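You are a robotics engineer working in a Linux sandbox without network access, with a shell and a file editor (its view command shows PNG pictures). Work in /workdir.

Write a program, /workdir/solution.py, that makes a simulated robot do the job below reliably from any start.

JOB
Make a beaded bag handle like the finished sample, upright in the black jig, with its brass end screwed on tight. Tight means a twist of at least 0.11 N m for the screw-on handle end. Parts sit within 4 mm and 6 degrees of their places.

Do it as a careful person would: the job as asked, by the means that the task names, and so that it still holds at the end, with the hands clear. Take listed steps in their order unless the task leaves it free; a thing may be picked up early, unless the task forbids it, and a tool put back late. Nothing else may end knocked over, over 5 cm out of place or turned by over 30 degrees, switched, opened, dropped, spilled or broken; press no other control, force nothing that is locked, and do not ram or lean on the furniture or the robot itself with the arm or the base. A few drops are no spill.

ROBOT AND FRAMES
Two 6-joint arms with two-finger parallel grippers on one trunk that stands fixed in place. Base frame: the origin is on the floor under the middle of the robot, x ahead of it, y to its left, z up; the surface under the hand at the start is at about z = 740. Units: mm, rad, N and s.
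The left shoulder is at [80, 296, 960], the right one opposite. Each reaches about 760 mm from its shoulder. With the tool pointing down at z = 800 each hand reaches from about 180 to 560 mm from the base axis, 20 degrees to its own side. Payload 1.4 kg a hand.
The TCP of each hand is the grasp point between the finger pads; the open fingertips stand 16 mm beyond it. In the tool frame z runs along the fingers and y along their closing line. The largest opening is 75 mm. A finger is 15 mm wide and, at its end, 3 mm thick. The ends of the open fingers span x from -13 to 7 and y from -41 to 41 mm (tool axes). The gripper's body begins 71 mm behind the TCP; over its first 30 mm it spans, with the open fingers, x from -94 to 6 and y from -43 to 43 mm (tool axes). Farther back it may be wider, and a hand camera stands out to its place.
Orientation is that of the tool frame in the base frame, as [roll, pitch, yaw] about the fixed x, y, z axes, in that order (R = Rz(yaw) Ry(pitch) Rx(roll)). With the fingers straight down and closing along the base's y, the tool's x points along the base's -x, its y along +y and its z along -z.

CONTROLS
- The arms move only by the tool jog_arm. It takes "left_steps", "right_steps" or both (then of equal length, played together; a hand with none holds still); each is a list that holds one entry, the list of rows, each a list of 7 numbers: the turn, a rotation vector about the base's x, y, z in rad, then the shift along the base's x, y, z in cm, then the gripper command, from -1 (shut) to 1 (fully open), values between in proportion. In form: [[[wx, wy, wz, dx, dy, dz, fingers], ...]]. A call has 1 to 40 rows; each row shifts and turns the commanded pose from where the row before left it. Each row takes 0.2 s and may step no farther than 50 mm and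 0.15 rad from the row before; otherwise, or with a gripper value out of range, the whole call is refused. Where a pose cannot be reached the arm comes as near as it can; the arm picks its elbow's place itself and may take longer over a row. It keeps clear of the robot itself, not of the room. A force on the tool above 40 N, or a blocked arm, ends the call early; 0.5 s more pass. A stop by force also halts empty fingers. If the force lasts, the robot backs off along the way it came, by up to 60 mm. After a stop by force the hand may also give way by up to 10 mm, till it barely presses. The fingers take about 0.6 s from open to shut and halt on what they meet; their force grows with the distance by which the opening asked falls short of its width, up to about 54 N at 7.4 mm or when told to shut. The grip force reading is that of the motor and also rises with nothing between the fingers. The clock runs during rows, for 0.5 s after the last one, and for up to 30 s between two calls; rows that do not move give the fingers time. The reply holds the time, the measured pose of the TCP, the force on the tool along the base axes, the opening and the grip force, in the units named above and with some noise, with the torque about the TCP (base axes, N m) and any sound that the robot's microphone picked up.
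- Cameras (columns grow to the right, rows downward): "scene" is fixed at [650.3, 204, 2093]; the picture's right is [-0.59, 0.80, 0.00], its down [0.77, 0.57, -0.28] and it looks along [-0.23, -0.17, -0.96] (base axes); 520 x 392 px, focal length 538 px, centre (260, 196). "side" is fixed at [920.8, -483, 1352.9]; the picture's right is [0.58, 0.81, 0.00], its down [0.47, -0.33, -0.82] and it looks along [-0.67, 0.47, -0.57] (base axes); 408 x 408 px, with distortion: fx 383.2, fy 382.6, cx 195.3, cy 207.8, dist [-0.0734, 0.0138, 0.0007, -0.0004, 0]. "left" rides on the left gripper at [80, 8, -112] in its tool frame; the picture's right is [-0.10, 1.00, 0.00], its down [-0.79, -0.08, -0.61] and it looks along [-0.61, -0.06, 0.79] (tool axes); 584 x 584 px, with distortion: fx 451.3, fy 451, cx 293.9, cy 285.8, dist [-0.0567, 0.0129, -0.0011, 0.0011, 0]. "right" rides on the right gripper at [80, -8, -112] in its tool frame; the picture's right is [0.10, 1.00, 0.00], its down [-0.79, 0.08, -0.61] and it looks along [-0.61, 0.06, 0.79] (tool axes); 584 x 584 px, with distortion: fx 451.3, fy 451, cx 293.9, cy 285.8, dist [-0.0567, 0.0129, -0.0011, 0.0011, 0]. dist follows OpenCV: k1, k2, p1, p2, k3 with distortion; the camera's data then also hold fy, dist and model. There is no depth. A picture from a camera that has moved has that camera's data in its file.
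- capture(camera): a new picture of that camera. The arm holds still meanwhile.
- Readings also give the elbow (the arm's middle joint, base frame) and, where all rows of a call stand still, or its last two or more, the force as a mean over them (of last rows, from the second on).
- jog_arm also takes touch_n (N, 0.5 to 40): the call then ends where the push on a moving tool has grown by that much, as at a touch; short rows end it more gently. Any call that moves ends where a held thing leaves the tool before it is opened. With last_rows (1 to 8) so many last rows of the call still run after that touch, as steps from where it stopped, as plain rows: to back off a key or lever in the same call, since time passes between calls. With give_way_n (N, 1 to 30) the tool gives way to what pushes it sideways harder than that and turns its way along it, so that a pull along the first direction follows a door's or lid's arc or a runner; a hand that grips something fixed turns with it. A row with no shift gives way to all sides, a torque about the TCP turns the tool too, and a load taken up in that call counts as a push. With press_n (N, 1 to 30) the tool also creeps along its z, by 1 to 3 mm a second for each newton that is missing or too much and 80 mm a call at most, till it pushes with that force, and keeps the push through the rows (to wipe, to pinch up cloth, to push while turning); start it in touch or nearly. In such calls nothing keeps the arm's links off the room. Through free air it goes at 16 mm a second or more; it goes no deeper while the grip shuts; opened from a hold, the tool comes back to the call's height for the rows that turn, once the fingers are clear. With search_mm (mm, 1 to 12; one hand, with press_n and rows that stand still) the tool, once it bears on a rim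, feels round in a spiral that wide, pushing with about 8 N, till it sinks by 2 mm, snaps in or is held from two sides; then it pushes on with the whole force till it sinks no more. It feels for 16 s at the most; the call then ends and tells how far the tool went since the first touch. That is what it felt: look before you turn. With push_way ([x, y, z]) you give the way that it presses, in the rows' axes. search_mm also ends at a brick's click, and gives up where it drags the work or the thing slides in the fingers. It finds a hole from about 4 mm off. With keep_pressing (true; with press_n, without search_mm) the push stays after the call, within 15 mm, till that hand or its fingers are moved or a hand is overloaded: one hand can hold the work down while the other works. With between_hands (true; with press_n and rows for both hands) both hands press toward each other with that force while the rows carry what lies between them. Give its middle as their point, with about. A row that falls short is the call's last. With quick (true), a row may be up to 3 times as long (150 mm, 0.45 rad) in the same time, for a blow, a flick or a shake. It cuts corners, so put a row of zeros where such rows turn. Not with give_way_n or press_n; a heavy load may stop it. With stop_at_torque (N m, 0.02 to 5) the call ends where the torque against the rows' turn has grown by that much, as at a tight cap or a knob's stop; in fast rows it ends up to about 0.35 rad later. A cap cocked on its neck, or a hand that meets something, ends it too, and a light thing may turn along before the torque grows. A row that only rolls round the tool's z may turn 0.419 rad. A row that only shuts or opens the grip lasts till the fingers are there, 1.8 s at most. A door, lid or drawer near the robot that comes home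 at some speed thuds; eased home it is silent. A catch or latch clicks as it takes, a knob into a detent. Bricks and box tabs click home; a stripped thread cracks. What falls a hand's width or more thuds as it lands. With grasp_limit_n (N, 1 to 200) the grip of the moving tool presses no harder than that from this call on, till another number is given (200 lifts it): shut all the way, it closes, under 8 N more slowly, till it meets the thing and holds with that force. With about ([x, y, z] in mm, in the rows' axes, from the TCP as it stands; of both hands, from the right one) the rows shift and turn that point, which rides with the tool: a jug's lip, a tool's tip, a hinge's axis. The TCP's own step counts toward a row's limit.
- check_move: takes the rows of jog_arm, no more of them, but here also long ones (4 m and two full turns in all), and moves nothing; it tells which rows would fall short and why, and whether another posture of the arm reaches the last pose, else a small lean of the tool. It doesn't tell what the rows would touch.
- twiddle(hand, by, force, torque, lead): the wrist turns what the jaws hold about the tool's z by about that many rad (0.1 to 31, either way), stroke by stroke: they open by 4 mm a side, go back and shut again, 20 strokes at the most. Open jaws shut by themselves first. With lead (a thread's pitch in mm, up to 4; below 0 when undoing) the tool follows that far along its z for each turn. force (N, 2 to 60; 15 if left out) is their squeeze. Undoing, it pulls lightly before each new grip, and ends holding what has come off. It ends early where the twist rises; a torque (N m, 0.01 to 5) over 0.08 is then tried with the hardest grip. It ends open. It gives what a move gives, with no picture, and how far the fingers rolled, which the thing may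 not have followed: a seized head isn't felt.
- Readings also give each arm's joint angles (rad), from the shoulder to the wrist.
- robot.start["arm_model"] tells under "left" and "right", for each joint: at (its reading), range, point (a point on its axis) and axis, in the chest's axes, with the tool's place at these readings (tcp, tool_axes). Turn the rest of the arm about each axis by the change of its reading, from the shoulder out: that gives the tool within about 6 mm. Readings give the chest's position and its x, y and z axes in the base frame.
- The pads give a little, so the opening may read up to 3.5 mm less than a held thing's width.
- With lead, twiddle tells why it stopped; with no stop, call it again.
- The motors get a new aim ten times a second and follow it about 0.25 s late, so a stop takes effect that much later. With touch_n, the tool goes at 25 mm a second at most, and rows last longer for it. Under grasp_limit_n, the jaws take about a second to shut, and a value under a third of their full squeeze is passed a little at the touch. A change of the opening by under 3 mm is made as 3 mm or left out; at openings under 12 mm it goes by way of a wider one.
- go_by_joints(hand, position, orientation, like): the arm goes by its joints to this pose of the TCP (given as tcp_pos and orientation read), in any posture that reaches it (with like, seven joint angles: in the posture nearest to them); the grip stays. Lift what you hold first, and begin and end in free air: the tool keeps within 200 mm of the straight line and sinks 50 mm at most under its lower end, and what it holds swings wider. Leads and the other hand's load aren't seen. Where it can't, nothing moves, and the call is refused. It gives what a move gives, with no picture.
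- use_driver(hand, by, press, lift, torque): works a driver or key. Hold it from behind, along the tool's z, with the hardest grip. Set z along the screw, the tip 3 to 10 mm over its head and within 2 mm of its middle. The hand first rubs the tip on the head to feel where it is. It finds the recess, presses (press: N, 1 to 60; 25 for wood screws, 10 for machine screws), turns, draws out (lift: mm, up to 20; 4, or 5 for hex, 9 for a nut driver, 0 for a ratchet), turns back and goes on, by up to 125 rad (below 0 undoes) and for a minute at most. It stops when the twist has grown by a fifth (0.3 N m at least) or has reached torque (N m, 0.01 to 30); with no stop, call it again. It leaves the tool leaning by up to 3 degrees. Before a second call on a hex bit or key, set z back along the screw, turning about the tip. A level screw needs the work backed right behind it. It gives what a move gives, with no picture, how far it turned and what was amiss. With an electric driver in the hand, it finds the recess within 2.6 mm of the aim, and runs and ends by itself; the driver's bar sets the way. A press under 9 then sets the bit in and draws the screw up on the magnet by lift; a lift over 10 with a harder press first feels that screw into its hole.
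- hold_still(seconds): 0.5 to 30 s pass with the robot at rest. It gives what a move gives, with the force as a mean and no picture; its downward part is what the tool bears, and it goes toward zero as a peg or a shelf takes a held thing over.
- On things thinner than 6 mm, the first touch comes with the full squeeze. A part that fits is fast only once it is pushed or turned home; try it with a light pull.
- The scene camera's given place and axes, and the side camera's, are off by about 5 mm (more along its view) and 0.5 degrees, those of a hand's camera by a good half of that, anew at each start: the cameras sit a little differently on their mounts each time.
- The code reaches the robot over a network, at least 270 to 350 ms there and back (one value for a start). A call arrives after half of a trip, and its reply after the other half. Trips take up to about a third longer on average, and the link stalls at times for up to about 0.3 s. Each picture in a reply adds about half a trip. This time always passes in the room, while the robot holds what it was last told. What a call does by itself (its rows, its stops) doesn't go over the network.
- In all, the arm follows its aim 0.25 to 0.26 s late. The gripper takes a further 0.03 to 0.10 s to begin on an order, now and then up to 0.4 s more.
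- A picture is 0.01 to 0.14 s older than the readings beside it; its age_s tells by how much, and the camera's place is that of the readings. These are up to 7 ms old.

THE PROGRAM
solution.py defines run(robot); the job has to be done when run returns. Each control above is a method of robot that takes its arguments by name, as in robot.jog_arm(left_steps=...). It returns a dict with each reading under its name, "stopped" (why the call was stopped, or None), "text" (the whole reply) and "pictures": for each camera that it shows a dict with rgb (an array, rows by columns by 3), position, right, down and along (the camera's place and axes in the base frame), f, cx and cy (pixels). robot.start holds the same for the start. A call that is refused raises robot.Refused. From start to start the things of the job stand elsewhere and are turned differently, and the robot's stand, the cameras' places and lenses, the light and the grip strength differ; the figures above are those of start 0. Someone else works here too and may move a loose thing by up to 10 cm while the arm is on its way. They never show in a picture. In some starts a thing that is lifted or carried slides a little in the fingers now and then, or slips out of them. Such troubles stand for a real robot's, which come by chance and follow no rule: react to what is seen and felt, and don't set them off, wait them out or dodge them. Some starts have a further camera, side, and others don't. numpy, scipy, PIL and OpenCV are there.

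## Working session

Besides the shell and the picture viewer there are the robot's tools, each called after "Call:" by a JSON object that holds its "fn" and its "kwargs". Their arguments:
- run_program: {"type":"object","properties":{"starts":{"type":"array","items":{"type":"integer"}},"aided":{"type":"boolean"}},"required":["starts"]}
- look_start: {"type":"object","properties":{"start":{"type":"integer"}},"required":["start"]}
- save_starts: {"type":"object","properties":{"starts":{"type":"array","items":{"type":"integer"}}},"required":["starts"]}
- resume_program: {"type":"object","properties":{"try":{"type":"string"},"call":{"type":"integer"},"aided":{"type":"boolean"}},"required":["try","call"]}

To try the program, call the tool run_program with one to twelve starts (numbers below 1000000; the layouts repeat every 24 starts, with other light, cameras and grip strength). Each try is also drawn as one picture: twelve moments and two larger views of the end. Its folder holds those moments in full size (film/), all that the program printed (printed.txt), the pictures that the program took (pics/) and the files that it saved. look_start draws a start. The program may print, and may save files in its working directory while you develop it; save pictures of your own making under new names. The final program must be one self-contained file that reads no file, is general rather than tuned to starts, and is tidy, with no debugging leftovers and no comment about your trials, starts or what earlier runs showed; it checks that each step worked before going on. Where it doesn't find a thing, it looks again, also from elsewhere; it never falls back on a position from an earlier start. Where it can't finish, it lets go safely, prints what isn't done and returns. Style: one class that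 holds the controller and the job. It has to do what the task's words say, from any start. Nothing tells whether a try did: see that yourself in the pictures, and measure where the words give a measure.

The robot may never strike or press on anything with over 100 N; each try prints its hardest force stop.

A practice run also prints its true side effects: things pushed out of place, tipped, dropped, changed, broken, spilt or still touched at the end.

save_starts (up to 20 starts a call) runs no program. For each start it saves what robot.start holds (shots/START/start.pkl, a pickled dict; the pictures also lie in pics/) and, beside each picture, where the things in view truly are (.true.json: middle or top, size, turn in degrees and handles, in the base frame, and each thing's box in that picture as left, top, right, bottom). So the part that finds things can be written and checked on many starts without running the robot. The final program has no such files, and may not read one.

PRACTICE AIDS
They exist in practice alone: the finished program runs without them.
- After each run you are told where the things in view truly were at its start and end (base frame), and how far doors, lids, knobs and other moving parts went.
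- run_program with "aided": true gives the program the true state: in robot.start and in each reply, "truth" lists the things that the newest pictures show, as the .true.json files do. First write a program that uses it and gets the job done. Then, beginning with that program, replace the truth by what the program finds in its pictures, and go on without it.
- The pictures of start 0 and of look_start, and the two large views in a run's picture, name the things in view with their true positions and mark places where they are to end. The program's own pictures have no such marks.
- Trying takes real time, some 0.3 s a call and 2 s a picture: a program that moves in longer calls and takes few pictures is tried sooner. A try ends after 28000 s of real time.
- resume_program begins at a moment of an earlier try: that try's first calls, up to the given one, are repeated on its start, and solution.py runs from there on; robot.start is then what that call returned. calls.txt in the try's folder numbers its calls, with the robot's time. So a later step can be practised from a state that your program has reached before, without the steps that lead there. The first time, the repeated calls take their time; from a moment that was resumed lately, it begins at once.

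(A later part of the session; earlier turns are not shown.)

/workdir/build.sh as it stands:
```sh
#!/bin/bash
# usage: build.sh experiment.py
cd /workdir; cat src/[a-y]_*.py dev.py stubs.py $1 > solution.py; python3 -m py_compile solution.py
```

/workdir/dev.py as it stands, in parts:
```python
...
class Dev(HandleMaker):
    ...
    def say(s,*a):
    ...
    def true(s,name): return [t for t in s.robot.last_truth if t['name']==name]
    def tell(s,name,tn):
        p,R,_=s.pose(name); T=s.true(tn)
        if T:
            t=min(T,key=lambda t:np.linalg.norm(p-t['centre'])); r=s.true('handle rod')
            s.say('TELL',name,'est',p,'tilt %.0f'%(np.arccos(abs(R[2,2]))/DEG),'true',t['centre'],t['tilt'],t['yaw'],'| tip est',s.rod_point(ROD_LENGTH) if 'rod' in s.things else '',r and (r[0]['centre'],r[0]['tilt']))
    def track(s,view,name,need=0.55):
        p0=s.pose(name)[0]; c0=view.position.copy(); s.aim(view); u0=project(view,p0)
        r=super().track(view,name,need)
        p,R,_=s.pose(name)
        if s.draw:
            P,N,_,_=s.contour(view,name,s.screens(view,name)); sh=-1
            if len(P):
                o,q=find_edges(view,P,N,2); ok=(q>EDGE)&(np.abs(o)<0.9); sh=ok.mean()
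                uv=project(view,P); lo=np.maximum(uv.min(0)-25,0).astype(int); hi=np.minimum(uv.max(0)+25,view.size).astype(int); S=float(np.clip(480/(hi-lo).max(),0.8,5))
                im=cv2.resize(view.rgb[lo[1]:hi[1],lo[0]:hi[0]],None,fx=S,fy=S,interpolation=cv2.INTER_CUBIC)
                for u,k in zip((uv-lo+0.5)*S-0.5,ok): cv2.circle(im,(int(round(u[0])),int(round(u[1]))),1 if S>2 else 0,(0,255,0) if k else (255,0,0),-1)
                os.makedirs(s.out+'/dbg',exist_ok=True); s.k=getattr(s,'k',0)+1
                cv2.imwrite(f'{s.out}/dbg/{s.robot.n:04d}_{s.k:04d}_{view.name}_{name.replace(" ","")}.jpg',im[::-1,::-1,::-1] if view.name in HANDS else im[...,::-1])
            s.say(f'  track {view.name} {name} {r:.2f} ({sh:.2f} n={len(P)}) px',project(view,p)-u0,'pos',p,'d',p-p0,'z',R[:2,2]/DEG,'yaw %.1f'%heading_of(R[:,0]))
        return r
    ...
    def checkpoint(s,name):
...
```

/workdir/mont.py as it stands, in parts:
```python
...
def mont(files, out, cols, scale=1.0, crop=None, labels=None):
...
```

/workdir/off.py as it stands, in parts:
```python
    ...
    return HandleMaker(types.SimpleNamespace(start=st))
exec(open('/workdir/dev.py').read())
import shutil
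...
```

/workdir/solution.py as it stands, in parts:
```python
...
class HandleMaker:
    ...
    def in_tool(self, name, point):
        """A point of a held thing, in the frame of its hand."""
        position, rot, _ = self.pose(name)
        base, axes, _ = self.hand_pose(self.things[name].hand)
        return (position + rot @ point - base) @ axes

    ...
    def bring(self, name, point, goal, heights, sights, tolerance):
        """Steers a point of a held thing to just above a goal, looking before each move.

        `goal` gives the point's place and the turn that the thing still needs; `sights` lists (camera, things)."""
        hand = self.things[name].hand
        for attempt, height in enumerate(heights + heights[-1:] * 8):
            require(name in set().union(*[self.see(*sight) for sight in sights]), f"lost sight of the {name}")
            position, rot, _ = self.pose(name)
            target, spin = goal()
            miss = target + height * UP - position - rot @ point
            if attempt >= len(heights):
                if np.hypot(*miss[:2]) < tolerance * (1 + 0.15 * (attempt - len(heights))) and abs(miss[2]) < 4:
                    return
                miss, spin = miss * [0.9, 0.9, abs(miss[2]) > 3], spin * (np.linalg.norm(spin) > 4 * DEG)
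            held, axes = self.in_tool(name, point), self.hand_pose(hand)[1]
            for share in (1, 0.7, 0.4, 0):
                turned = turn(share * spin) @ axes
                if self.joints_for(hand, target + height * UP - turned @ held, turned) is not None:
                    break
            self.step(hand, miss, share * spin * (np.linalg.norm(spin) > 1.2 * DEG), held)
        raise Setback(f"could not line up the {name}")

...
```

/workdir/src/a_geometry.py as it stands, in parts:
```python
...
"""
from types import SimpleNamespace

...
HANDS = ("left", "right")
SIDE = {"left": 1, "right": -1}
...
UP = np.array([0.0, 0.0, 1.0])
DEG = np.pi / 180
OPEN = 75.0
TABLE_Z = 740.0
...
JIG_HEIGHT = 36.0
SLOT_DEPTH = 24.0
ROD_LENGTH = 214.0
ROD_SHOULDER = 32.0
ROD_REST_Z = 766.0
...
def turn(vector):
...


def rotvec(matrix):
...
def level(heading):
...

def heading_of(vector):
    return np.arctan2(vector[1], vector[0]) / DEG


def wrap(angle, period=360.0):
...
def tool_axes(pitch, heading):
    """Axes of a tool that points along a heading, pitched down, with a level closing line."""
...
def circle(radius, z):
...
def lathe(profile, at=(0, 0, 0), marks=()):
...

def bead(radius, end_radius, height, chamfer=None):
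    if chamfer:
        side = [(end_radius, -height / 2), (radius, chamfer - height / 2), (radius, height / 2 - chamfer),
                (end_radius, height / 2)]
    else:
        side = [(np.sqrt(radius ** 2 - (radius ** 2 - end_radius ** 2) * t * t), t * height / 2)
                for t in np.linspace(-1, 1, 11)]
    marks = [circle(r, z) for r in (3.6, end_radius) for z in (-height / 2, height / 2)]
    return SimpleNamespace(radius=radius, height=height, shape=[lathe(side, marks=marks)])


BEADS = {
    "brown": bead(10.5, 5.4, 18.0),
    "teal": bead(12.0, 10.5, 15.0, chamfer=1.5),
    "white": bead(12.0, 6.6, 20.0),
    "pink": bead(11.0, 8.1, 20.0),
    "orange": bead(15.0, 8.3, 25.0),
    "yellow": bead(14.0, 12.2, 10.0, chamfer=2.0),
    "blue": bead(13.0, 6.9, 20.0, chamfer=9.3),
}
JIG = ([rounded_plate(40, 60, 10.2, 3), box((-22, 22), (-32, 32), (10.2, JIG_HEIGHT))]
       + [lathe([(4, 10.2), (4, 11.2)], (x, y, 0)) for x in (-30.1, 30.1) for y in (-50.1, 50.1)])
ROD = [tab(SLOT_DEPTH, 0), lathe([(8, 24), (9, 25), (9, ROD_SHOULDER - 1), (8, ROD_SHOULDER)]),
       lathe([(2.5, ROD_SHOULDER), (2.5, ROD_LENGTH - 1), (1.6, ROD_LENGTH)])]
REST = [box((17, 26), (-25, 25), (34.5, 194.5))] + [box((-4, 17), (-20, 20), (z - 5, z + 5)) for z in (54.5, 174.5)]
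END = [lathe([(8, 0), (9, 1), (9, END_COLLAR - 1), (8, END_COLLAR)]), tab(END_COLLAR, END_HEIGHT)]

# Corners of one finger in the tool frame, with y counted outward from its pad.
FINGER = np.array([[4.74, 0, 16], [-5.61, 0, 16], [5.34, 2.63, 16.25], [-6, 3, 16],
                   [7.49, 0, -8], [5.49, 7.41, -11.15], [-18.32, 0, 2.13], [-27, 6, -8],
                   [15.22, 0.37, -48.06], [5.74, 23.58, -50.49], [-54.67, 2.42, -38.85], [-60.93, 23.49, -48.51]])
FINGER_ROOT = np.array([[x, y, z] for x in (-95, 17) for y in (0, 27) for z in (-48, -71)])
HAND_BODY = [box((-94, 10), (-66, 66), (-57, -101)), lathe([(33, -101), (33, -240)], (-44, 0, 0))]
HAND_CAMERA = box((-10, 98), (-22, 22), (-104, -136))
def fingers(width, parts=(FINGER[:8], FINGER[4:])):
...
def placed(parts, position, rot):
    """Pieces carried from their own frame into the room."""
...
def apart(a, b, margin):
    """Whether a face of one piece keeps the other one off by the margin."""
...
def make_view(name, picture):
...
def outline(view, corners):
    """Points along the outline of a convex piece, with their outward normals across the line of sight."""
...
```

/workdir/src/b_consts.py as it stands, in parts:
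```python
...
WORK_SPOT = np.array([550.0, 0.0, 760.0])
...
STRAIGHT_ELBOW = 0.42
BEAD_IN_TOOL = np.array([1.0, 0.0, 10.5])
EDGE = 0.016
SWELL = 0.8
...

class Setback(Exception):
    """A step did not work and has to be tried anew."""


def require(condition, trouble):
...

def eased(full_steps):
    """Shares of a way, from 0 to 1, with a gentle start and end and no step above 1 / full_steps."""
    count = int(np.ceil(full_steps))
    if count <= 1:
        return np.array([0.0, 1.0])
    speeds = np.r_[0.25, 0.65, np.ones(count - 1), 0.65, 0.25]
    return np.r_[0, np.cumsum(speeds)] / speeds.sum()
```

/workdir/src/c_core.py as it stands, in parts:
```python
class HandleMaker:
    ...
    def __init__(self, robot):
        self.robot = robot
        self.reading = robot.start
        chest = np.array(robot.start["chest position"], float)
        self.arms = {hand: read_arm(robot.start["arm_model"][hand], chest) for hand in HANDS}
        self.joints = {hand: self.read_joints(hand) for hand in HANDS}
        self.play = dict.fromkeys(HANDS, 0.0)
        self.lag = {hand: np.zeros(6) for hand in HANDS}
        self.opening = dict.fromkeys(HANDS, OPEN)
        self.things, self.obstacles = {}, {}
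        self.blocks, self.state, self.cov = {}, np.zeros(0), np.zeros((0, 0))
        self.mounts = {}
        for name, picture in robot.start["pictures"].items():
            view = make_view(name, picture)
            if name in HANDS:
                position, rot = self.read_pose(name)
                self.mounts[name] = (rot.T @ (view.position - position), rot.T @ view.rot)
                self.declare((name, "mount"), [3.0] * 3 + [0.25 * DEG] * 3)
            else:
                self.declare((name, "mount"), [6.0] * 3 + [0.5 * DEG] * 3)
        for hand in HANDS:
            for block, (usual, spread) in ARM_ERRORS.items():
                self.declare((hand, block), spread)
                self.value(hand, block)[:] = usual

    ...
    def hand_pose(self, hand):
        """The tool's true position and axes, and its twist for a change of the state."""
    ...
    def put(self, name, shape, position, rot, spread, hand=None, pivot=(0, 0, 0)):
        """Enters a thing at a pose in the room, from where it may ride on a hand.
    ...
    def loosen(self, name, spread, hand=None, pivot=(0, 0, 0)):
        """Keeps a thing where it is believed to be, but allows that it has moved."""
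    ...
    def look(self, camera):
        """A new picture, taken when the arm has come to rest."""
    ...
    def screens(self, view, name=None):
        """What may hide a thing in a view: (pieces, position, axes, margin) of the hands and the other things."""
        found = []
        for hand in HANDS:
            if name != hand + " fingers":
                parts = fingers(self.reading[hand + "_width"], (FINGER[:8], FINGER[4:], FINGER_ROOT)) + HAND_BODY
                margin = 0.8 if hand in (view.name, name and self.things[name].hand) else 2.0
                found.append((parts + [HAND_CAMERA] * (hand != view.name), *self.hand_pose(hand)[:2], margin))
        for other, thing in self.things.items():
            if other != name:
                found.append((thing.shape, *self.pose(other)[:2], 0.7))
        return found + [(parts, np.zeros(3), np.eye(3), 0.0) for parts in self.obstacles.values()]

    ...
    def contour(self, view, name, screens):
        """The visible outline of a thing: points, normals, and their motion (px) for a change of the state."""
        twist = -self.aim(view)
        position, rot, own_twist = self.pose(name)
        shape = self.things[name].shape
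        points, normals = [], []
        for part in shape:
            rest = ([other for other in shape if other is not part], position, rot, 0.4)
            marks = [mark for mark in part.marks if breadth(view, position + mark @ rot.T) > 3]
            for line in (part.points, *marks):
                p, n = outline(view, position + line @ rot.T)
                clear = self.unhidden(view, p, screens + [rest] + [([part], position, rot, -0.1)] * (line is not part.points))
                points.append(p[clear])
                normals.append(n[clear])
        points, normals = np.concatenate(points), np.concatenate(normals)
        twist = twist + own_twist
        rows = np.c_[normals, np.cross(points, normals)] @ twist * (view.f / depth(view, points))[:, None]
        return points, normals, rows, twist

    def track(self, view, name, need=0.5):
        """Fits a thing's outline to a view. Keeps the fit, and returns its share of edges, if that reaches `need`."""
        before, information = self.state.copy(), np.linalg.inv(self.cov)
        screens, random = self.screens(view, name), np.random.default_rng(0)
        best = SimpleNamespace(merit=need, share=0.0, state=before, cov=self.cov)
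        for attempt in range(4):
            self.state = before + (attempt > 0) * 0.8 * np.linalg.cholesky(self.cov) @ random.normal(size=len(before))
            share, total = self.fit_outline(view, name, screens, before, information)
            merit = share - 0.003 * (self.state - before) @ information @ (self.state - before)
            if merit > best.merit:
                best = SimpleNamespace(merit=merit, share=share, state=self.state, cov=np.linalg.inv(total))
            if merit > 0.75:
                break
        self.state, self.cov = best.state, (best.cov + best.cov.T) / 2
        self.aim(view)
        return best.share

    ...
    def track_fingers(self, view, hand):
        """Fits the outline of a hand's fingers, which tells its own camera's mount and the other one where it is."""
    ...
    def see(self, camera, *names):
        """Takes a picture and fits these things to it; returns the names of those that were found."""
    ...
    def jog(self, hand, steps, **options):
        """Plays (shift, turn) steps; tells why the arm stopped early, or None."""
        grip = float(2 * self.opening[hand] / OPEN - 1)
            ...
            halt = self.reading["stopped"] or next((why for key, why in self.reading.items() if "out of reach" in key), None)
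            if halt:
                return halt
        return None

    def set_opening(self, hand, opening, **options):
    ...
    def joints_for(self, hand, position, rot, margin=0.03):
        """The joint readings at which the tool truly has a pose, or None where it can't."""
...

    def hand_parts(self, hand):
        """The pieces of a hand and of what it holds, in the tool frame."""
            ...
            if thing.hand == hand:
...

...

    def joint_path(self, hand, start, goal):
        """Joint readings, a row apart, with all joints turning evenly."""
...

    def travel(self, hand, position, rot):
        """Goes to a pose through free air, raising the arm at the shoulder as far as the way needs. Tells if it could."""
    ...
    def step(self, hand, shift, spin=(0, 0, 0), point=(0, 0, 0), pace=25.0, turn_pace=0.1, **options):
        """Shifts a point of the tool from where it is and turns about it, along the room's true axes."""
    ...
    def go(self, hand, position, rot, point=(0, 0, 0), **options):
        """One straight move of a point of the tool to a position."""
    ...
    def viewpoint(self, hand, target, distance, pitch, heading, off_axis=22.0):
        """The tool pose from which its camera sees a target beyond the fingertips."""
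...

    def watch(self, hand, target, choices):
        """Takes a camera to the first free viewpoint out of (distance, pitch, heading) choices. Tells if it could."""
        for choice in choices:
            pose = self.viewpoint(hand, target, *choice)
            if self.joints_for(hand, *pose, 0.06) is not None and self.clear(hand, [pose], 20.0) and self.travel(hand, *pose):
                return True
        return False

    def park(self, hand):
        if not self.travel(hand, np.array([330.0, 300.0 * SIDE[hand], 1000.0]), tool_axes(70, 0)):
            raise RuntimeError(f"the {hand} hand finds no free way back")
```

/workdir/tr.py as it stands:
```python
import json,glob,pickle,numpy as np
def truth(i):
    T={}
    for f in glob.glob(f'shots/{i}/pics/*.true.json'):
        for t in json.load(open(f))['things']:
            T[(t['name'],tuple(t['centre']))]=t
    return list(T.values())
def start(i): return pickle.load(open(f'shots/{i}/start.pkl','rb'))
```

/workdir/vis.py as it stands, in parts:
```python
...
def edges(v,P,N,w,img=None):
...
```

Call:
{"fn": "resume_program", "kwargs": {"try": "020_start9", "call": 747, "aided": true}}

```text
start 9: the program ran to its end; ended at 1241 s after 10 calls; force stops 0; side effects: handle end is still touched; picture: runs/021_start9/film.png
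truly, at the start (base frame, mm): handle rod middle [380.0, -251.0, 766.0], turned -159.0 degrees; small round bead middle [515.0, 281.0, 759.0], turned -59.0 degrees; drum bead middle [407.0, 344.0, 757.0], turned -59.0 degrees; round bead middle [595.0, 264.0, 760.0], turned -59.0 degrees; barrel bead middle [492.0, 203.0, 760.0], turned -59.0 degrees; large round bead middle [538.0, 359.0, 763.0], turned -59.0 degrees; barrel bead middle [459.0, 375.0, 760.0], turned -59.0 degrees; round bead middle [436.0, 297.0, 760.0], turned -59.0 degrees; drum bead middle [543.0, 234.0, 757.0], turned -59.0 degrees; small round bead middle [510.0, 406.0, 759.0], turned -59.0 degrees; screw-on handle end middle [509.0, -168.0, 759.0], turned -82.0 degrees; rod rest middle [377.0, -244.0, 755.0], turned -69.0 degrees; bicone bead middle [487.0, 328.0, 760.0], turned -59.0 degrees; disc bead middle [464.0, 250.0, 755.0], turned -59.0 degrees; bead board middle [501.0, 304.0, 748.0], turned -59.0 degrees
truly, at the end (base frame, mm): handle rod middle [549.0, 3.0, 859.0], turned 87.0 degrees; small round bead middle [550.0, 1.0, 793.0], turned -63.0 degrees; drum bead middle [549.0, 2.0, 810.0], turned -104.0 degrees; round bead middle [549.0, 3.0, 827.0], turned -78.0 degrees; barrel bead middle [549.0, 3.0, 847.0], turned -82.0 degrees; large round bead middle [549.0, 3.0, 870.0], turned -103.0 degrees; barrel bead middle [549.0, 4.0, 892.0], turned -104.0 degrees; round bead middle [549.0, 5.0, 912.0], turned -96.0 degrees; drum bead middle [549.0, 5.0, 930.0], turned -89.0 degrees; small round bead middle [548.0, 6.0, 946.0], turned -107.0 degrees; screw-on handle end middle [549.0, 6.0, 975.0], turned -98.0 degrees; disc bead middle [462.0, 250.0, 755.0], turned -59.0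 degrees; bicone bead middle [486.0, 328.0, 760.0], turned -59.0 degrees; bead board middle [500.0, 304.0, 748.0], turned -59.0 degrees; sample handle middle [810.0, -130.0, 874.0], turned -90.0 degrees; rod rest middle [377.0, -244.0, 755.0], turned -69.0 degrees
```

```bash
cd /workdir && grep -E "STROKE" runs/021_start9/dbg.txt | cut -c1-200
```

```text
[2] STROKE 0 head 8.8 -78.0 88.0 [-0.04, -0.01, 0.44] 23.2 None None
[4] STROKE 1 head 2.7 -83.0 88.0 [-0.06, -0.04, 0.4] 23.2 None None
[6] STROKE 2 head -3.2 -87.0 88.0 [-0.01, -0.11, 0.5] 23.2 None None
[8] STROKE 3 head -8.9 -93.0 87.0 [-0.09, 0.04, 0.48] 23.2 None None
[10] STROKE 4 head -15.2 -98.0 87.0 [-0.03, -0.01, 0.51] 23.2 None None
```

```bash
cd /workdir && python3 - <<'E'
from mont import *
from tr import *
import cv2
ims=[]
for i in list(range(1,40,2)):
    st=start(i); a=st['pictures']['left']['rgb'][::-1,::-1]; ims.append(cv2.resize(a,(276,276),interpolation=cv2.INTER_AREA))
mont(ims,'v/a.png',5,labels=[str(i) for i in range(1,40,2)])
E
```

```text
(no output)
```

View /workdir/v/a.png

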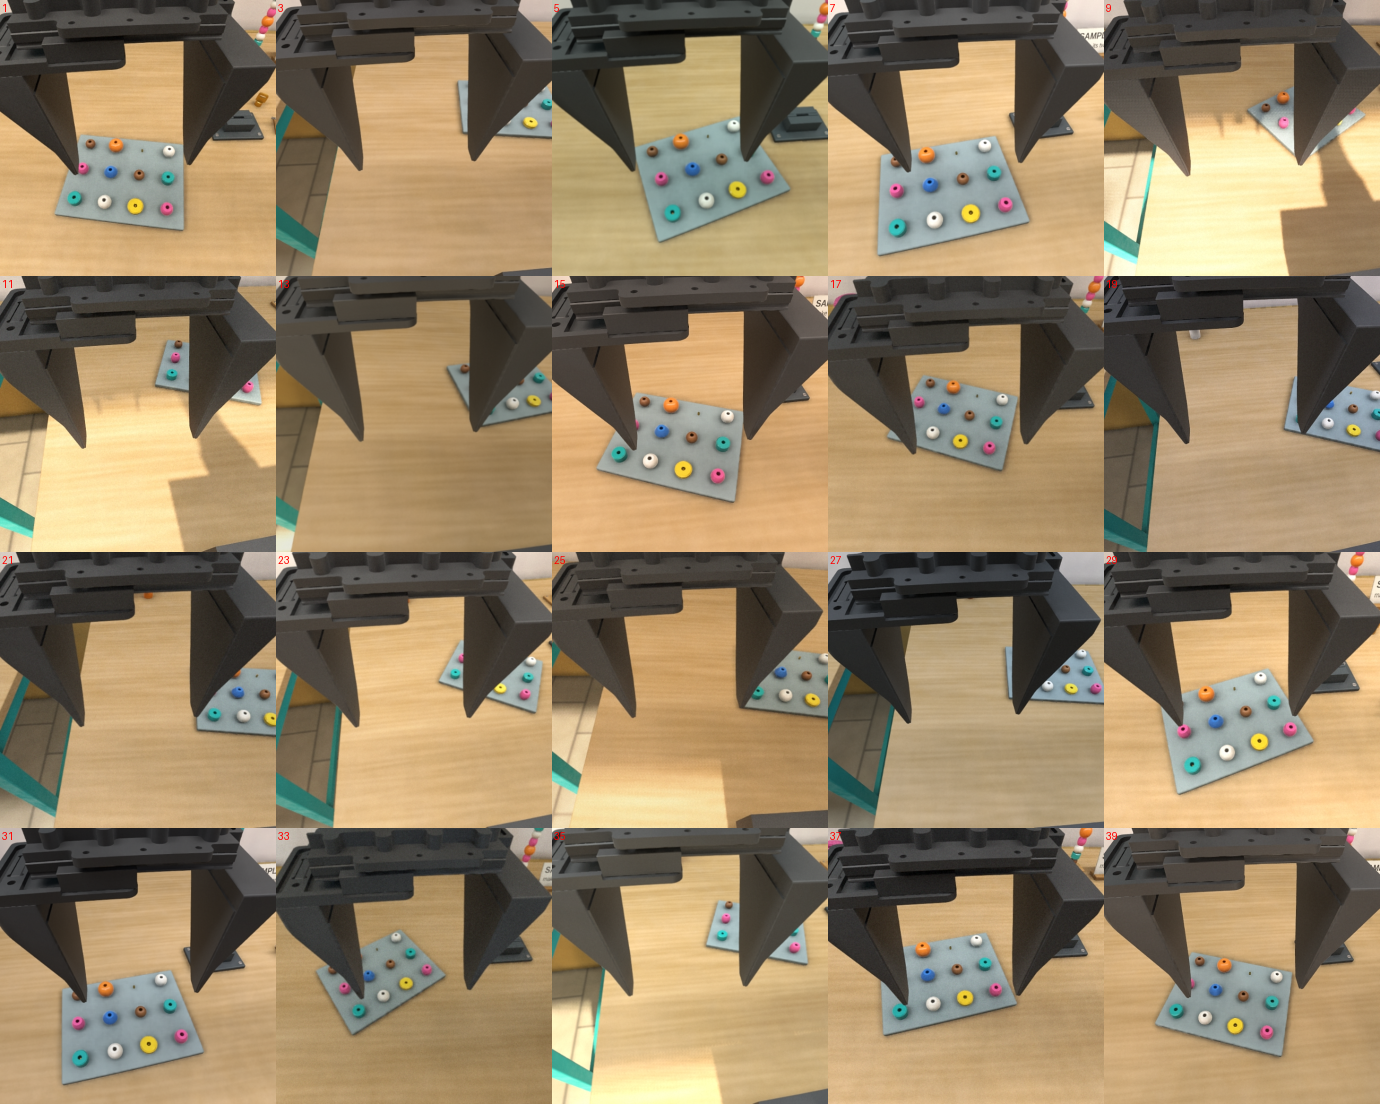

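```bash
cd /workdir && cp -r src src_v1 && python3 - <<'E'
p='src/a_geometry.py'; t=open(p).read()
a=t.index('def bead('); b=t.index('JIG = (')
t=t[:a]+'''def bead(radius, end_radius, height, chamfer=None):
    if chamfer:
        side = [(end_radius, -height / 2), (radius, chamfer - height / 2), (radius, height / 2 - chamfer),
                (end_radius, height / 2)]
    else:
        side = [(np.sqrt(radius ** 2 - (radius ** 2 - end_radius ** 2) * t * t), t * height / 2)
                for t in np.linspace(-1, 1, 11)]
    marks = [circle(r, z) for r in (3.6, end_radius) for z in (-height / 2, height / 2)]
    return SimpleNamespace(radius=radius, height=height, shape=[lathe(side, marks=marks)])


BEADS = {
    "brown": bead(10.5, 5.4, 18.0),
    "teal": bead(12.0, 10.5, 15.0, chamfer=1.5),
    "white": bead(12.0, 6.6, 20.0),
    "pink": bead(11.0, 8.1, 20.0),
    "orange": bead(15.0, 8.3, 25.0),
    "yellow": bead(14.0, 12.2, 10.0, chamfer=2.0),
    "blue": bead(13.0, 6.9, 20.0, chamfer=9.3),
}
'''+t[b:]
t=t.replace('''# Corners of one finger''','''SHAPES = {"jig": JIG, "rod": ROD, "end": END, **{kind: BEADS[kind].shape for kind in BEADS}}

# Corners of one finger''')
t=t.replace('''def heading_of(''','''def yawed(degrees):
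    return turn(degrees * DEG * UP)


def heading_of(''')
open(p,'w').write(t)

p='src/b_consts.py'; t=open(p).read()
t=t.replace('BEAD_IN_TOOL = np.array([1.0, 0.0, 10.5])\n','''FREE_Z = TABLE_Z + 44
TIGHT = 0.2
''')
t=t.replace('''

class Setback''','''
# How to hold each part: its point `hold` comes to the point `pad` of the tool, whose axes in the part's frame
# are tool_axes(pitch, lean). `twins` are the turns that leave the part as it is.
HALF_TURNS = [yawed(0), yawed(180)]
GRIPS = {
    "rod": SimpleNamespace(hold=76 * UP, pad=8 * UP, force=200, twins=HALF_TURNS,
                           pitches=(20, 15, 10, 5), leans=range(-40, 41, 5)),
    "end": SimpleNamespace(hold=27 * UP, pad=9 * UP, force=40, twins=HALF_TURNS,
                           pitches=(46, 43, 40, 37, 34, 20, 10), leans=(0, 90)),
    **dict.fromkeys(BEADS, SimpleNamespace(
        hold=0 * UP, pad=np.array([1.0, 0.0, 10.5]), force=30, pitches=(49, 47, 45, 35, 25, 15, 5), leans=(0,),
        twins=[turn([flip, 0, 0]) @ yawed(angle) for flip in (0, np.pi) for angle in range(0, 360, 10)])),
}
# The patches of the table that the cameras search in turn.
PATCHES = [np.array([x, y, TABLE_Z]) for x in (370, 530, 690) for y in (-360, -180, 0, 180, 360)]


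class Setback''')
t=t.replace('''def eased(''','''def other(hand):
    return HANDS[hand == "left"]


def kind_of(name):
    return name.split()[0]


def eased(''')
open(p,'w').write(t)

p='src/c_core.py'; t=open(p).read()
t=t.replace('''        self.things, self.obstacles = {}, {}
''','''        self.things, self.obstacles, self.grips = {}, {}, {}
        self.fixed, self.last_seen, self.stack = set(), {}, []
''')
t=t.replace('''        for other, thing in self.things.items():
            if other != name:
                found.append((thing.shape, *self.pose(other)[:2], 0.7))
''','''        found += [(thing.shape, *self.pose(key)[:2], 0.7) for key, thing in self.things.items() if key != name]
''')
t=t.replace('([other for other in shape if other is not part]','([fellow for fellow in shape if fellow is not part]')
t=t.replace('''            if halt:
                return halt
''','''            if halt:
                self.lag[hand] = np.zeros(6)
                return halt
''')
a=t.index('    def hand_parts'); b=t.index('    def joint_path')
t=t[:a]+'''    def held(self, hand):
        return next((name for name, thing in self.things.items() if thing.hand == hand), None)

    def hand_parts(self, hand, opening=None):
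        """The pieces of a hand and of what it holds, in the tool frame."""
        parts = fingers(opening or self.reading[hand + "_width"], WHOLE_FINGER) + HAND_BODY + [HAND_CAMERA]
        name = self.held(hand)
        if name:
            base, axes, _ = self.hand_pose(hand)
            position, rot, _ = self.pose(name)
            parts = parts + placed(self.things[name].shape, (position - base) @ axes, axes.T @ rot)
        return parts

    def clear(self, hand, poses, margin, floor=FREE_Z, ignore=None, opening=None):
        """Whether a hand, at each of these poses, stays over a floor and keeps a margin from all that is known."""
        around = placed(self.hand_parts(other(hand)), *self.hand_pose(other(hand))[:2]) + sum(self.obstacles.values(), [])
        for name, thing in self.things.items():
            if name != ignore and not thing.hand:
                around += placed(thing.shape, *self.pose(name)[:2])
        parts = self.hand_parts(hand, opening)
        return all(own.points[:, 2].min() > floor and all(apart(own, part, margin) for part in around)
                   for pose in poses for own in placed(parts, *pose))

'''+t[b:]
t=t.replace('(FINGER[:8], FINGER[4:], FINGER_ROOT)','WHOLE_FINGER')
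a=t.index('    def watch')
t=t[:a]+'''    def watch(self, hand, target, choices):
        """Takes a camera to the first free viewpoint out of (distance, pitch, heading) choices. Tells if it could."""
        now, axes, _ = self.hand_pose(hand)
        for choice in choices:
            position, rot = self.viewpoint(hand, target, *choice)
            if np.linalg.norm(position - now) < 12 and np.linalg.norm(rotvec(rot @ axes.T)) < 3 * DEG:
                return True
            if (self.joints_for(hand, position, rot, 0.06) is not None and self.clear(hand, [(position, rot)], 20.0)
                    and self.travel(hand, position, rot)):
                return True
        return False

    def park(self, hand):
        return self.travel(hand, np.array([330.0, 300.0 * SIDE[hand], 1000.0]), tool_axes(70, 0))

    def radial(self, hand, position):
        """The heading from a shoulder to a position."""
        return heading_of(position - self.arms[hand].points[0])
'''
open(p,'w').write(t)
p='src/a_geometry.py'; t=open(p).read()
t=t.replace('''HAND_BODY = [''','''WHOLE_FINGER = (FINGER[:8], FINGER[4:], FINGER_ROOT)
HAND_BODY = [''')
open(p,'w').write(t)
E
cat > src/d_find.py <<'E'

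    # ------------------------------------------------------------ finding things

    def loose(self, kind=None):
        """The names of the things, of one kind or of all, that lie about on the table."""
        return [name for name, thing in self.things.items()
                if not thing.hand and name not in self.fixed and kind in (None, kind_of(name))]

    def forget(self, name):
        self.last_seen[kind_of(name)] = self.pose(name)[0]
        self.fixed.discard(name)
        del self.things[name]

    def in_view(self, view, name):
        """The share of a thing's outline that a view shows."""
        return len(self.contour(view, name, self.screens(view, name))[0]) / self.outline_size(view, name)

    def outline_size(self, view, name):
        position, rot, _ = self.pose(name)
        return max(1, sum(len(outline(view, position + part.points @ rot.T)[0]) for part in self.things[name].shape))

    def scan(self, hand):
        """Takes a picture, drops the loose things that are no longer in their places and enters new ones."""
        view = self.look(hand)
        for name in self.loose():
            if self.in_view(view, name) > 0.55 and not self.recognise(view, name):
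                self.forget(name)
        self.discover(view)

    def look_over(self, place, distance, swerve=0):
        """Scans the table about a place, with the hand of that side."""
        hand = HANDS[int(place[1] < 0)]
        if self.opening[hand] < OPEN:
            self.set_opening(hand, OPEN)
        heading = self.radial(hand, place) + swerve
        choices = [(distance * share, pitch, heading, 32) for share in (1, 0.85) for pitch in range(90, 45, -8)]
        choices.sort(key=lambda choice: -choice[0] * np.sin((choice[1] - 32) * DEG))
        if self.watch(hand, place, choices) or (self.park(other(hand)) and self.watch(hand, place, choices)):
            self.scan(hand)

    def find(self, kind):
        """Finds a loose thing and looks at it closely from two sides; searches the table as far as need be."""
        for count, patch in enumerate([*PATCHES, *PATCHES, None]):
            for name in self.loose(kind):
                self.loosen(name, [3.0, 3.0, 2.0, 1.0, 1.0, 3.0], pivot=GRIPS[kind].hold)
                for swerve in (25, -25):
                    if name in self.things:
                        position, rot, _ = self.pose(name)
                        self.look_over(position + rot @ GRIPS[kind].hold, 290, swerve)
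                if name in self.things:
                    return name
            require(patch is not None, f"found no {kind} part")
            if not self.loose(kind):
                near = self.last_seen.get(kind, WORK_SPOT)
                patches = sorted(PATCHES, key=lambda place: np.linalg.norm(place - near))
                self.look_over(patches[count % len(patches)], 400, 0 if count < len(patches) else 30)

    def get_bearings(self):
        """Finds the jig and the things about it, and learns the arms' errors by looking at it from several sides."""
        for hand in HANDS:
            self.track_fingers(make_view(hand, self.robot.start["pictures"][hand]), hand)
        for hand in HANDS:
            self.park(hand)
        for patch in sorted(PATCHES, key=lambda place: np.linalg.norm(place - WORK_SPOT)):
            self.look_over(patch, 400)
            if "jig" in self.things:
                break
        require("jig" in self.things, "found no jig")
        self.fixed.add("jig")
        for hand in HANDS:
            self.park(other(hand))
            seen = 0
            for distance, pitch, heading in ((350, 66, 25), (240, 42, -5), (250, 50, 75), (380, 50, 45)):
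                if self.watch(hand, self.pose("jig")[0] + 20 * UP, [(distance, pitch, -SIDE[hand] * heading)]):
                    seen += len(self.see(hand, "jig"))
            require(seen >= 2, f"the {hand} camera does not make out the jig")
        self.park("right")
        for side in (1, -1):
            self.look_over(np.array([500, 230 * side, TABLE_Z]), 400)
E
cat > src/e_job.py <<'E'

    # ------------------------------------------------------------ handling parts

    def in_tool(self, name, point):
        """A point of a held thing, in the frame of its hand."""
        position, rot, _ = self.pose(name)
        base, axes, _ = self.hand_pose(self.things[name].hand)
        return (position + rot @ point - base) @ axes

    def rod_point(self, height):
        position, rot, _ = self.pose("rod")
        return position + height * rot[:, 2]

    def hover_pose(self, kind, hand, pitch, lean, height):
        """The tool's pose when it holds a part upright, at a height over where it is to go in."""
        if kind == "rod":
            jig, upright, _ = self.pose("jig")
            foot, rot = jig + JIG_HEIGHT * UP, upright @ tool_axes(pitch, lean)
        else:
            foot = self.rod_point(ROD_LENGTH + (BEADS[kind].height / 2 if kind in BEADS else 0))
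            rot = tool_axes(pitch, self.radial(hand, foot) + 15 * (kind == "end"))
        return foot + height * UP + GRIPS[kind].hold - rot @ GRIPS[kind].pad, rot

    def grip_pose(self, name, grip):
        """The tool's pose for a grip on a thing, with the fingertips just over what it lies on."""
        position, rot, _ = self.pose(name)
        way = GRIPS[kind_of(name)]
        axes = rot @ grip.twin @ tool_axes(grip.pitch, grip.lean)
        tcp = position + rot @ way.hold - axes @ way.pad
        ground = TABLE_Z
        if kind_of(name) in BEADS:
            ground = max(ground, position[2] + (self.things[name].shape[0].points @ rot[2]).min())
        tips = min((part.points @ axes[2]).min() for part in fingers(grip.width + 18)) + tcp[2]
        return tcp + max(0.0, ground + 1.5 - tips) * UP, axes, ground

    def choose_grip(self, name):
        """The easiest grip that is free, and in reach both where the thing lies and where it is to go."""
        kind, (position, rot, _) = kind_of(name), self.pose(name)
        way, grips = GRIPS[kind], []
        for hand, twin, pitch, lean in product(HANDS, way.twins, way.pitches, way.leans):
            axes = rot @ twin @ tool_axes(pitch, lean)
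            if axes[2, 2] < -0.5 and abs(axes[2, 1]) < (0.65 if kind == "rod" else 0.2):
                swerve = np.arccos(np.clip(axes[:, 1] @ level(self.radial(hand, position) + 90), -1, 1)) / DEG
                cost = 0.25 * swerve + 100 * abs(axes[2, 1]) - pitch - 0.1 * SIDE[hand] * position[1]
                width = np.ptp(SHAPES[kind][-1].points @ tool_axes(pitch, lean)[:, 1])
                grips.append(SimpleNamespace(hand=hand, twin=twin, pitch=pitch, lean=lean, width=width, cost=cost))
        for slack, margin in ((0.1, 5.0), (0.06, 2.5), (0.02, 0.5)):
            for grip in sorted(grips, key=lambda grip: grip.cost):
                tcp, axes, ground = self.grip_pose(name, grip)
                poses = [(tcp + rise * UP, axes) for rise in (0, 30, 65)]
                goals = [self.hover_pose(kind, grip.hand, grip.pitch, grip.lean, height) for height in (-20, 45)]
                if (all(self.joints_for(grip.hand, *pose, slack) is not None for pose in poses + goals)
                        and self.clear(grip.hand, poses, margin, ground, name, grip.width + 18)):
                    return grip
        raise Setback(f"found no free grip on the {kind} part")

    def close_in(self, hand, position):
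        """Makes up for what the arm has fallen short of a position, by short guarded moves."""
        for _ in range(4):
            now, axes, _ = self.hand_pose(hand)
            miss = position - now
            if abs(miss @ axes[:, 1]) < 1.2 and np.hypot(*miss[:2]) < 2.0 and -1.5 < miss[2] < 2.0:
                return
            require(np.linalg.norm(self.reading[hand + "_force"]) < 12, f"the {hand} hand met something")
            self.step(hand, 0.9 * miss, touch_n=12)
        require(np.linalg.norm(position - self.hand_pose(hand)[0]) < 4, f"the {hand} hand did not get to its place")

    def shut_on(self, hand, name, width):
        found = self.set_opening(hand, 0.0, grasp_limit_n=GRIPS[kind_of(name)].force)
        require(max(1.5, width - 4.5) < found < width + 2.5, f"the fingers did not get hold of the {name}")
        self.loosen(name, [1.0, 1.0, 1.0, 1.5, 1.5, 1.5], hand, GRIPS[kind_of(name)].hold)

    def fetch(self, kind):
        """Picks up a part, unless a hand still holds it. Returns the hand and the part's name."""
        for hand in HANDS:
            if self.held(hand):
                return hand, self.held(hand)
        name = self.find(kind)
        if kind == "rod" and self.pose(name)[0][2] > ROD_REST_Z - 6:
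            self.obstacles["rest"] = placed(REST, *self.pose(name)[:2])
        grip = self.choose_grip(name)
        hand = grip.hand
        self.things[name].rot, grip.twin = self.things[name].rot @ grip.twin, np.eye(3)
        self.set_opening(hand, grip.width + 18)
        position, rot, _ = self.grip_pose(name, grip)
        require(self.travel(hand, position + 55 * UP, rot), f"found no way to the {name}")
        for height in (25, 11, 0):
            if not self.recognise(self.look(hand), name):
                self.forget(name)
                raise Setback(f"the {name} is not where it was")
            position, rot, _ = self.grip_pose(name, grip)
            self.go(hand, position + height * UP, rot, touch_n=15)
        self.close_in(hand, position)
        self.shut_on(hand, name, grip.width)
        grip.source, self.grips[hand] = self.hand_pose(hand)[:2], grip
        self.step(hand, 14 * UP, pace=5.0)
        self.step(hand, 50 * UP)
        return hand, name

    def still_held(self, hand):
        """Tells whether a hand still has its load, and forgets a load that is gone."""
        name = self.held(hand)
        if name and self.reading[hand + "_width"] < max(1.5, self.grips[hand].width - 8):
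            self.forget(name)
        return self.held(hand) is not None

    def gauge(self, name, target, slide):
        """Looks at a held thing and its target with both cameras, allowing that it has slid in the fingers."""
        hand = self.things[name].hand
        for share in (slide, 2.5):
            require(self.still_held(hand), f"the {name} has slipped out of the fingers")
            turns = [10, 6, 4] if name == "rod" else [2, 4, 2]
            self.loosen(name, share * np.array([3.0, 0.8, 3.0, *turns]), hand, GRIPS[kind_of(name)].hold)
            if name in self.see(hand, name, *[target] * (target == "rod")):
                self.see(other(hand), name, target)
                return
        raise Setback(f"lost sight of the {name}")

    def set_in(self, name, target, mouth, goal, depth):
        """Carries a held thing over its target, lines up its point `mouth` and lowers it by `depth` past the goal.

        `goal` gives the place for that point and the turn that the thing still needs."""
        hand = self.things[name].hand
        grip = self.grips[hand]
        require(self.still_held(hand), f"the {name} has slipped out of the fingers")
        hover = self.hover_pose(kind_of(name), hand, grip.pitch, grip.lean, 38)
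        require(self.travel(hand, *hover) or (self.park(other(hand)) and self.travel(hand, *hover)),
                f"found no way to carry the {name}")
        if target == "jig":
            posts = [(distance, 42, 78 * SIDE[hand]) for distance in (250, 290, 330, 370)]
        else:
            posts = [(distance, pitch, 54 * -SIDE[other(hand)], 40) for distance in (350, 390) for pitch in (52, 46)]
        if self.opening[other(hand)] < OPEN:
            self.set_opening(other(hand), OPEN)
        require(self.watch(other(hand), goal()[0] + 10 * UP, posts), "found no place to watch from")

        def miss():
            position, rot, _ = self.pose(name)
            return goal()[0] - position - rot @ mouth

        for attempt in range(12):
            self.gauge(name, target, 0.3 if attempt else 1.0)
            height, spin = 7 if attempt else 20, goal()[1]
            shift = miss() + height * UP
            if attempt > 1:
                if np.hypot(*shift[:2]) < 0.4 + 0.1 * attempt and abs(shift[2]) < 4:
                    break
                shift, spin = shift * [0.9, 0.9, abs(shift[2]) > 3], spin * (np.linalg.norm(spin) > 3 * DEG)
            point, axes = self.in_tool(name, mouth), self.hand_pose(hand)[1]
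            for share in (1, 0.7, 0.4, 0):
                turned = turn(share * spin) @ axes
                if self.joints_for(hand, goal()[0] + height * UP - turned @ point, turned) is not None:
                    break
            self.step(hand, shift, share * spin * (np.linalg.norm(spin) > 1.2 * DEG), point)
        else:
            raise Setback(f"could not line up the {name}")
        for _ in range(3):
            self.step(hand, (miss()[2] - depth - 1.5) * UP, pace=4.0, touch_n=14)
            self.gauge(name, target, 0.3)
            require(np.hypot(*miss()[:2]) < 3.0, f"the {name} went past its place")
            if miss()[2] > 0.7 * depth:
                return
            require(np.linalg.norm(self.reading[hand + "_force"]) < 10, f"the {name} does not go in")
        raise Setback(f"the {name} does not go in")

    def let_go(self, hand, opening):
        """Opens the fingers; what they held stays in the room."""
        self.set_opening(hand, opening)
        if self.held(hand):
            self.loosen(self.held(hand), [1.5, 1.5, 1.0, 1.0, 1.0, 3.0])

    def back_off(self, hand):
        """Takes an empty hand level away from the rod, or any hand up from where it is low."""
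        position, axes, _ = self.hand_pose(hand)
        by_rod = "jig" in self.things and np.hypot(*(position - self.pose("jig")[0])[:2]) < 45
        if by_rod and not self.held(hand):
            self.step(hand, 15 * UP - 60 * level(heading_of(axes[:, 1]) - 90))
        elif by_rod or position[2] < FREE_Z + 40:
            self.step(hand, max(30, FREE_Z + 50 - position[2]) * UP)

    # ------------------------------------------------------------ the steps of the job

    def stand_rod(self):
        hand, _ = self.fetch("rod")

        def goal():
            position, rot, _ = self.pose("jig")
            return position + JIG_HEIGHT * UP, rotvec(rot @ self.pose("rod")[1].T)

        self.set_in("rod", "jig", np.zeros(3), goal, 10)
        for _ in range(4):
            rise = self.pose("rod")[0][2] - goal()[0][2] + SLOT_DEPTH
            if rise < 2.0:
                break
            self.step(hand, -(rise + 3) * UP, pace=4.0, touch_n=12)
            self.gauge("rod", "jig", 0.3)
        else:
            raise Setback("the rod does not go down into the jig")
        self.let_go(hand, 30.0)
        self.back_off(hand)
        self.put("rod", ROD, goal()[0] - SLOT_DEPTH * UP, self.pose("jig")[1], [0.6, 0.6, 0.8, 1.2, 1.2, 2.0], pivot=20 * UP)
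        if not (self.see(hand, "rod") | self.see(other(hand), "jig", "rod")) - {"jig"}:
            self.forget("rod")
            raise Setback("the rod does not stand in the jig")
        self.fixed.add("rod")

    def stack_top(self):
        return ROD_SHOULDER + sum(BEADS[kind].height for kind in self.stack)

    def onto_rod(self, name, mouth, depth):
        self.loosen("rod", [0.3, 0.3, 0.3, 0.7, 0.7, 0.5], pivot=20 * UP)

        def goal():
            return self.rod_point(ROD_LENGTH), np.cross(self.pose(name)[1][:, 2], self.pose("rod")[1][:, 2])

        self.set_in(name, "rod", mouth, goal, depth)

    def thread_bead(self, kind):
        bead = BEADS[kind]
        hand, name = self.fetch(kind)
        self.onto_rod(name, -bead.height / 2 * UP, 10)
        seat = self.stack_top() + bead.height / 2
        lowest = max(seat + 2, ROD_LENGTH - 82)
        self.step(hand, self.rod_point(lowest) - self.pose(name)[0], pace=12.0)
        self.let_go(hand, 2 * bead.radius + 16)
        self.back_off(hand)
        self.put(name, bead.shape, self.rod_point(seat), self.pose("rod")[1], [1.2, 1.2, 1.5, 1.5, 1.5, 1.0])
        seated = self.recognise(self.look(other(hand)), name)
        for swerve in (0, 35, -35):
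            heading = self.radial(hand, self.rod_point(seat)) + swerve
            if not seated and self.watch(hand, self.rod_point(seat), [(260, pitch, heading) for pitch in (40, 50)]):
                seated = self.recognise(self.look(hand), name)
        self.forget(name)
        require(seated, f"the {name} is not on the rod")
        self.obstacles.setdefault("stack", []).extend(placed(bead.shape, self.rod_point(seat), self.pose("rod")[1]))
        self.stack.append(kind)

    def tool_heading(self, hand):
        return heading_of(self.hand_pose(hand)[1][:, 1]) - 90

    def take_end_anew(self, hand, highest):
        """Turns the open hand back about the brass end, at most to a heading, and grips its tab, flat or by the edges."""
        way = GRIPS["end"]
        for looked in (False, True):
            position, rot, _ = self.pose("end")
            if not looked:
                heading = highest - (highest - heading_of(rot[:, 0])) % 90
            axes = tool_axes(32, heading + wrap(heading_of(rot[:, 0]) - heading, 90))
            tcp = position + way.hold - axes @ way.pad
            if looked:
                self.close_in(hand, tcp)
            else:
                self.go(hand, position + way.hold, axes, way.pad)
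                if not self.see(hand, "end") | self.see(other(hand), "end"):
                    self.loosen("end", [4.0, 4.0, 3.0, 3.0, 3.0, 20.0])
                    if not self.see(hand, "end") | self.see(other(hand), "end"):
                        self.forget("end")
                        raise Setback("the brass end is no longer on the rod")
        self.grips[hand].width = np.ptp(END[1].points @ (axes[:, 1] @ rot))
        self.shut_on(hand, "end", self.grips[hand].width)

    def turn_end(self, hand, degrees, **options):
        """Turns the brass end clockwise, pressing lightly. Returns why it stopped early, and the twist after it."""
        halt = self.step(hand, -degrees / 90 * UP, -degrees * DEG * UP, self.in_tool("end", np.zeros(3)), turn_pace=0.08, **options)
        return halt, self.reading[hand + "_torque"][2]

    def screw_on_end(self):
        """Screws the brass end on by quarter turns about the rod, and returns the twist that it took at last."""
        if "end" not in self.fixed:
            self.screwing, _ = self.fetch("end")
            self.onto_rod("end", np.zeros(3), 5.5)
            self.fixed.add("end")
        hand, free = self.screwing, []
        lowest = self.radial(hand, self.rod_point(ROD_LENGTH)) - 44
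        for _ in range(60):
            if not self.held(hand):
                self.take_end_anew(hand, lowest + 96)
            halt, twist = self.turn_end(hand, self.tool_heading(hand) - lowest, stop_at_torque=TIGHT)
            idle = np.median(free) if free else 0.05
            for _ in range(3 if halt else 0):
                twist = self.turn_end(hand, 4)[1]
                if twist - idle > TIGHT:
                    break
            self.let_go(hand, 44.0)
            gap = self.pose("end")[0][2] - self.rod_point(self.stack_top())[2]
            if twist - idle > TIGHT and gap < 3.0:
                self.back_off(hand)
                return twist - idle
            free += [twist] * (not halt)
        raise Setback("the brass end does not get tight")

    # ------------------------------------------------------------ the whole job

    def recover(self):
        """After a setback: empty hands open, and both get into free air."""
        for hand in HANDS:
            if not self.still_held(hand) or self.held(hand) in self.fixed:
                self.let_go(hand, max(self.opening[hand], 44.0))
            self.back_off(hand)

    def persist(self, step, *arguments):
        """Tries a step until it works, a few times at most."""
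        for tries_left in range(5, -1, -1):
            try:
                return step(*arguments)
            except Setback as setback:
                self.note(setback)
                self.recover()
                if not tries_left:
                    raise

    def make(self):
        self.persist(self.get_bearings)
        order = self.persist(self.read_sample)
        self.persist(self.stand_rod)
        self.checkpoint("rod")
        for kind in order:
            self.persist(self.thread_bead, kind)
        self.checkpoint("beads")
        twist = self.persist(self.screw_on_end)
        for hand in HANDS:
            self.park(hand)
        print(f"tight with {twist:.2f} N m")
E
sed -i 's/^from types import SimpleNamespace/from itertools import product\nfrom types import SimpleNamespace/' src/a_geometry.py
cat > stubs.py <<'E'

TN={'brown':'small round bead','teal':'drum bead','white':'round bead','pink':'barrel bead','orange':'large round bead','yellow':'disc bead','blue':'bicone bead','rod':'handle rod','end':'screw-on handle end'}
def discover(s,view):
    s.say('SCAN',view.name)
    new=[]
    if 'jig' not in s.things: new.append(('jig',np.array([550,0,TABLE_Z]),np.eye(3),[10,10,0.1,0.05,0.05,1.5],(0,0,0)))
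    for k,n in TN.items():
        for t in s.true(n):
            c=np.array(t['centre'])
            if c[2]>790 or k in s.fixed: continue
            if k=='rod':
                R=tool_axes(0,t['yaw']-90); new.append((k,c-107*R[:,2],R,[6,6,0.7,0.7,0.7,2],(0,0,107)))
            elif k=='end': new.append((k,c-19.5*UP,yawed(t['yaw']+90),[5,5,0.3,0.3,0.3,10],(0,0,0)))
            else: new.append((k,c,np.eye(3),[5,5,4,0.5,0.5,1],(0,0,0)))
    for k,p,R,sp,pv in new:
        if any(np.linalg.norm(s.pose(n)[0]-p)<25 for n in s.things if kind_of(n)==k) or k in s.things: continue
        name=k if k not in BEADS else next(n for n in (f'{k} bead {i}' for i in range(1,20)) if n not in s.things)
        s.put(name,SHAPES[k],p,R,sp,pivot=pv)
        if s.in_view(view,name)<0.5 or not s.recognise(view,name): del s.things[name]
Dev.discover=discover
Dev.recognise=lambda s,view,name: s.track(view,name)>0
def read_sample(s):
    for hand,ch in (('right',(420,55,12)),('right',(330,35,20))):
        s.watch(hand,np.array([810,-130,870.]),[(*ch,30)]); s.look(hand); s.say('SAMPLE')
    return ['brown','teal','white','pink','orange','pink','white','teal','brown']
Dev.read_sample=read_sample
E
python3 - <<'E'
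p='/workdir/dev.py'; t=open(p).read()
a=t.index('    def tell('); b=t.index('    def track(')
t=t[:a]+'''    def note(s,e):
        s.say('SETBACK',e); s.snap('setback')
    def snap(s,tag):
        r=s.robot._r.capture(camera='scene'); s.robot.log.append(('capture',{'camera':'scene'},r)); s.robot.n+=1
        if 'truth' in r: s.say('TRUTH',tag,'; '.join('%s %s t%s y%s'%(t['name'][:12],[int(v) for v in t['centre']],t.get('tilt'),int(t['yaw'])) for t in r['truth'] if 'sample' not in t['name']))
    def fetch(s,kind):
        s.say('FETCH',kind); return super().fetch(kind)
    def choose_grip(s,name):
        t0=time.time(); g=super().choose_grip(name); s.say('GRIP',name,g.hand,'pitch',g.pitch,'lean',g.lean,'cost %.0f'%g.cost,'t %.1f'%(time.time()-t0)); return g
    def gauge(s,name,target,slide):
        super().gauge(name,target,slide)
        p,R,_=s.pose(name); k=kind_of(name); T=s.true(TN[k]) if s.robot.last_truth else []; g=GRIPS[k]
        mid={'rod':107,'end':19.5}.get(k,0); c=p+mid*R[:,2]; ref=np.r_[s.pose('jig')[0][:2],0] if k=='rod' else s.rod_point(ROD_LENGTH)
        o=''
        if T:
            t=min(T,key=lambda t:np.linalg.norm(c-t['centre'])); r=s.true('handle rod'); tr=np.array([550,0,0.]) if k=='rod' or not r else np.array([2*r[0]['centre'][0]-550,2*r[0]['centre'][1],966])
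            o='true %s tilt %s'%(t['centre']-tr,t['tilt'])
        s.say('GAUGE',name,'est',c-ref,'tilt %.0f'%(np.arccos(min(1,abs(R[2,2])))/DEG),o,'in tool',s.in_tool(name,g.hold)-g.pad)
'''+t[b:]
t=t.replace("def track(s,view,name,need=0.55)","def track(s,view,name,need=0.5)")
t=t.replace("            if len(P):\n                o,q","            if len(P) and not name.endswith('fingers'):\n                o,q")
open(p,'w').write(t)
E
cat > x13.py <<'E'
def experiment(s):
    s.make()
E
./build.sh x13.py; python3 -m pyflakes solution.py 2>/dev/null | head
```

```text
(no output)
```

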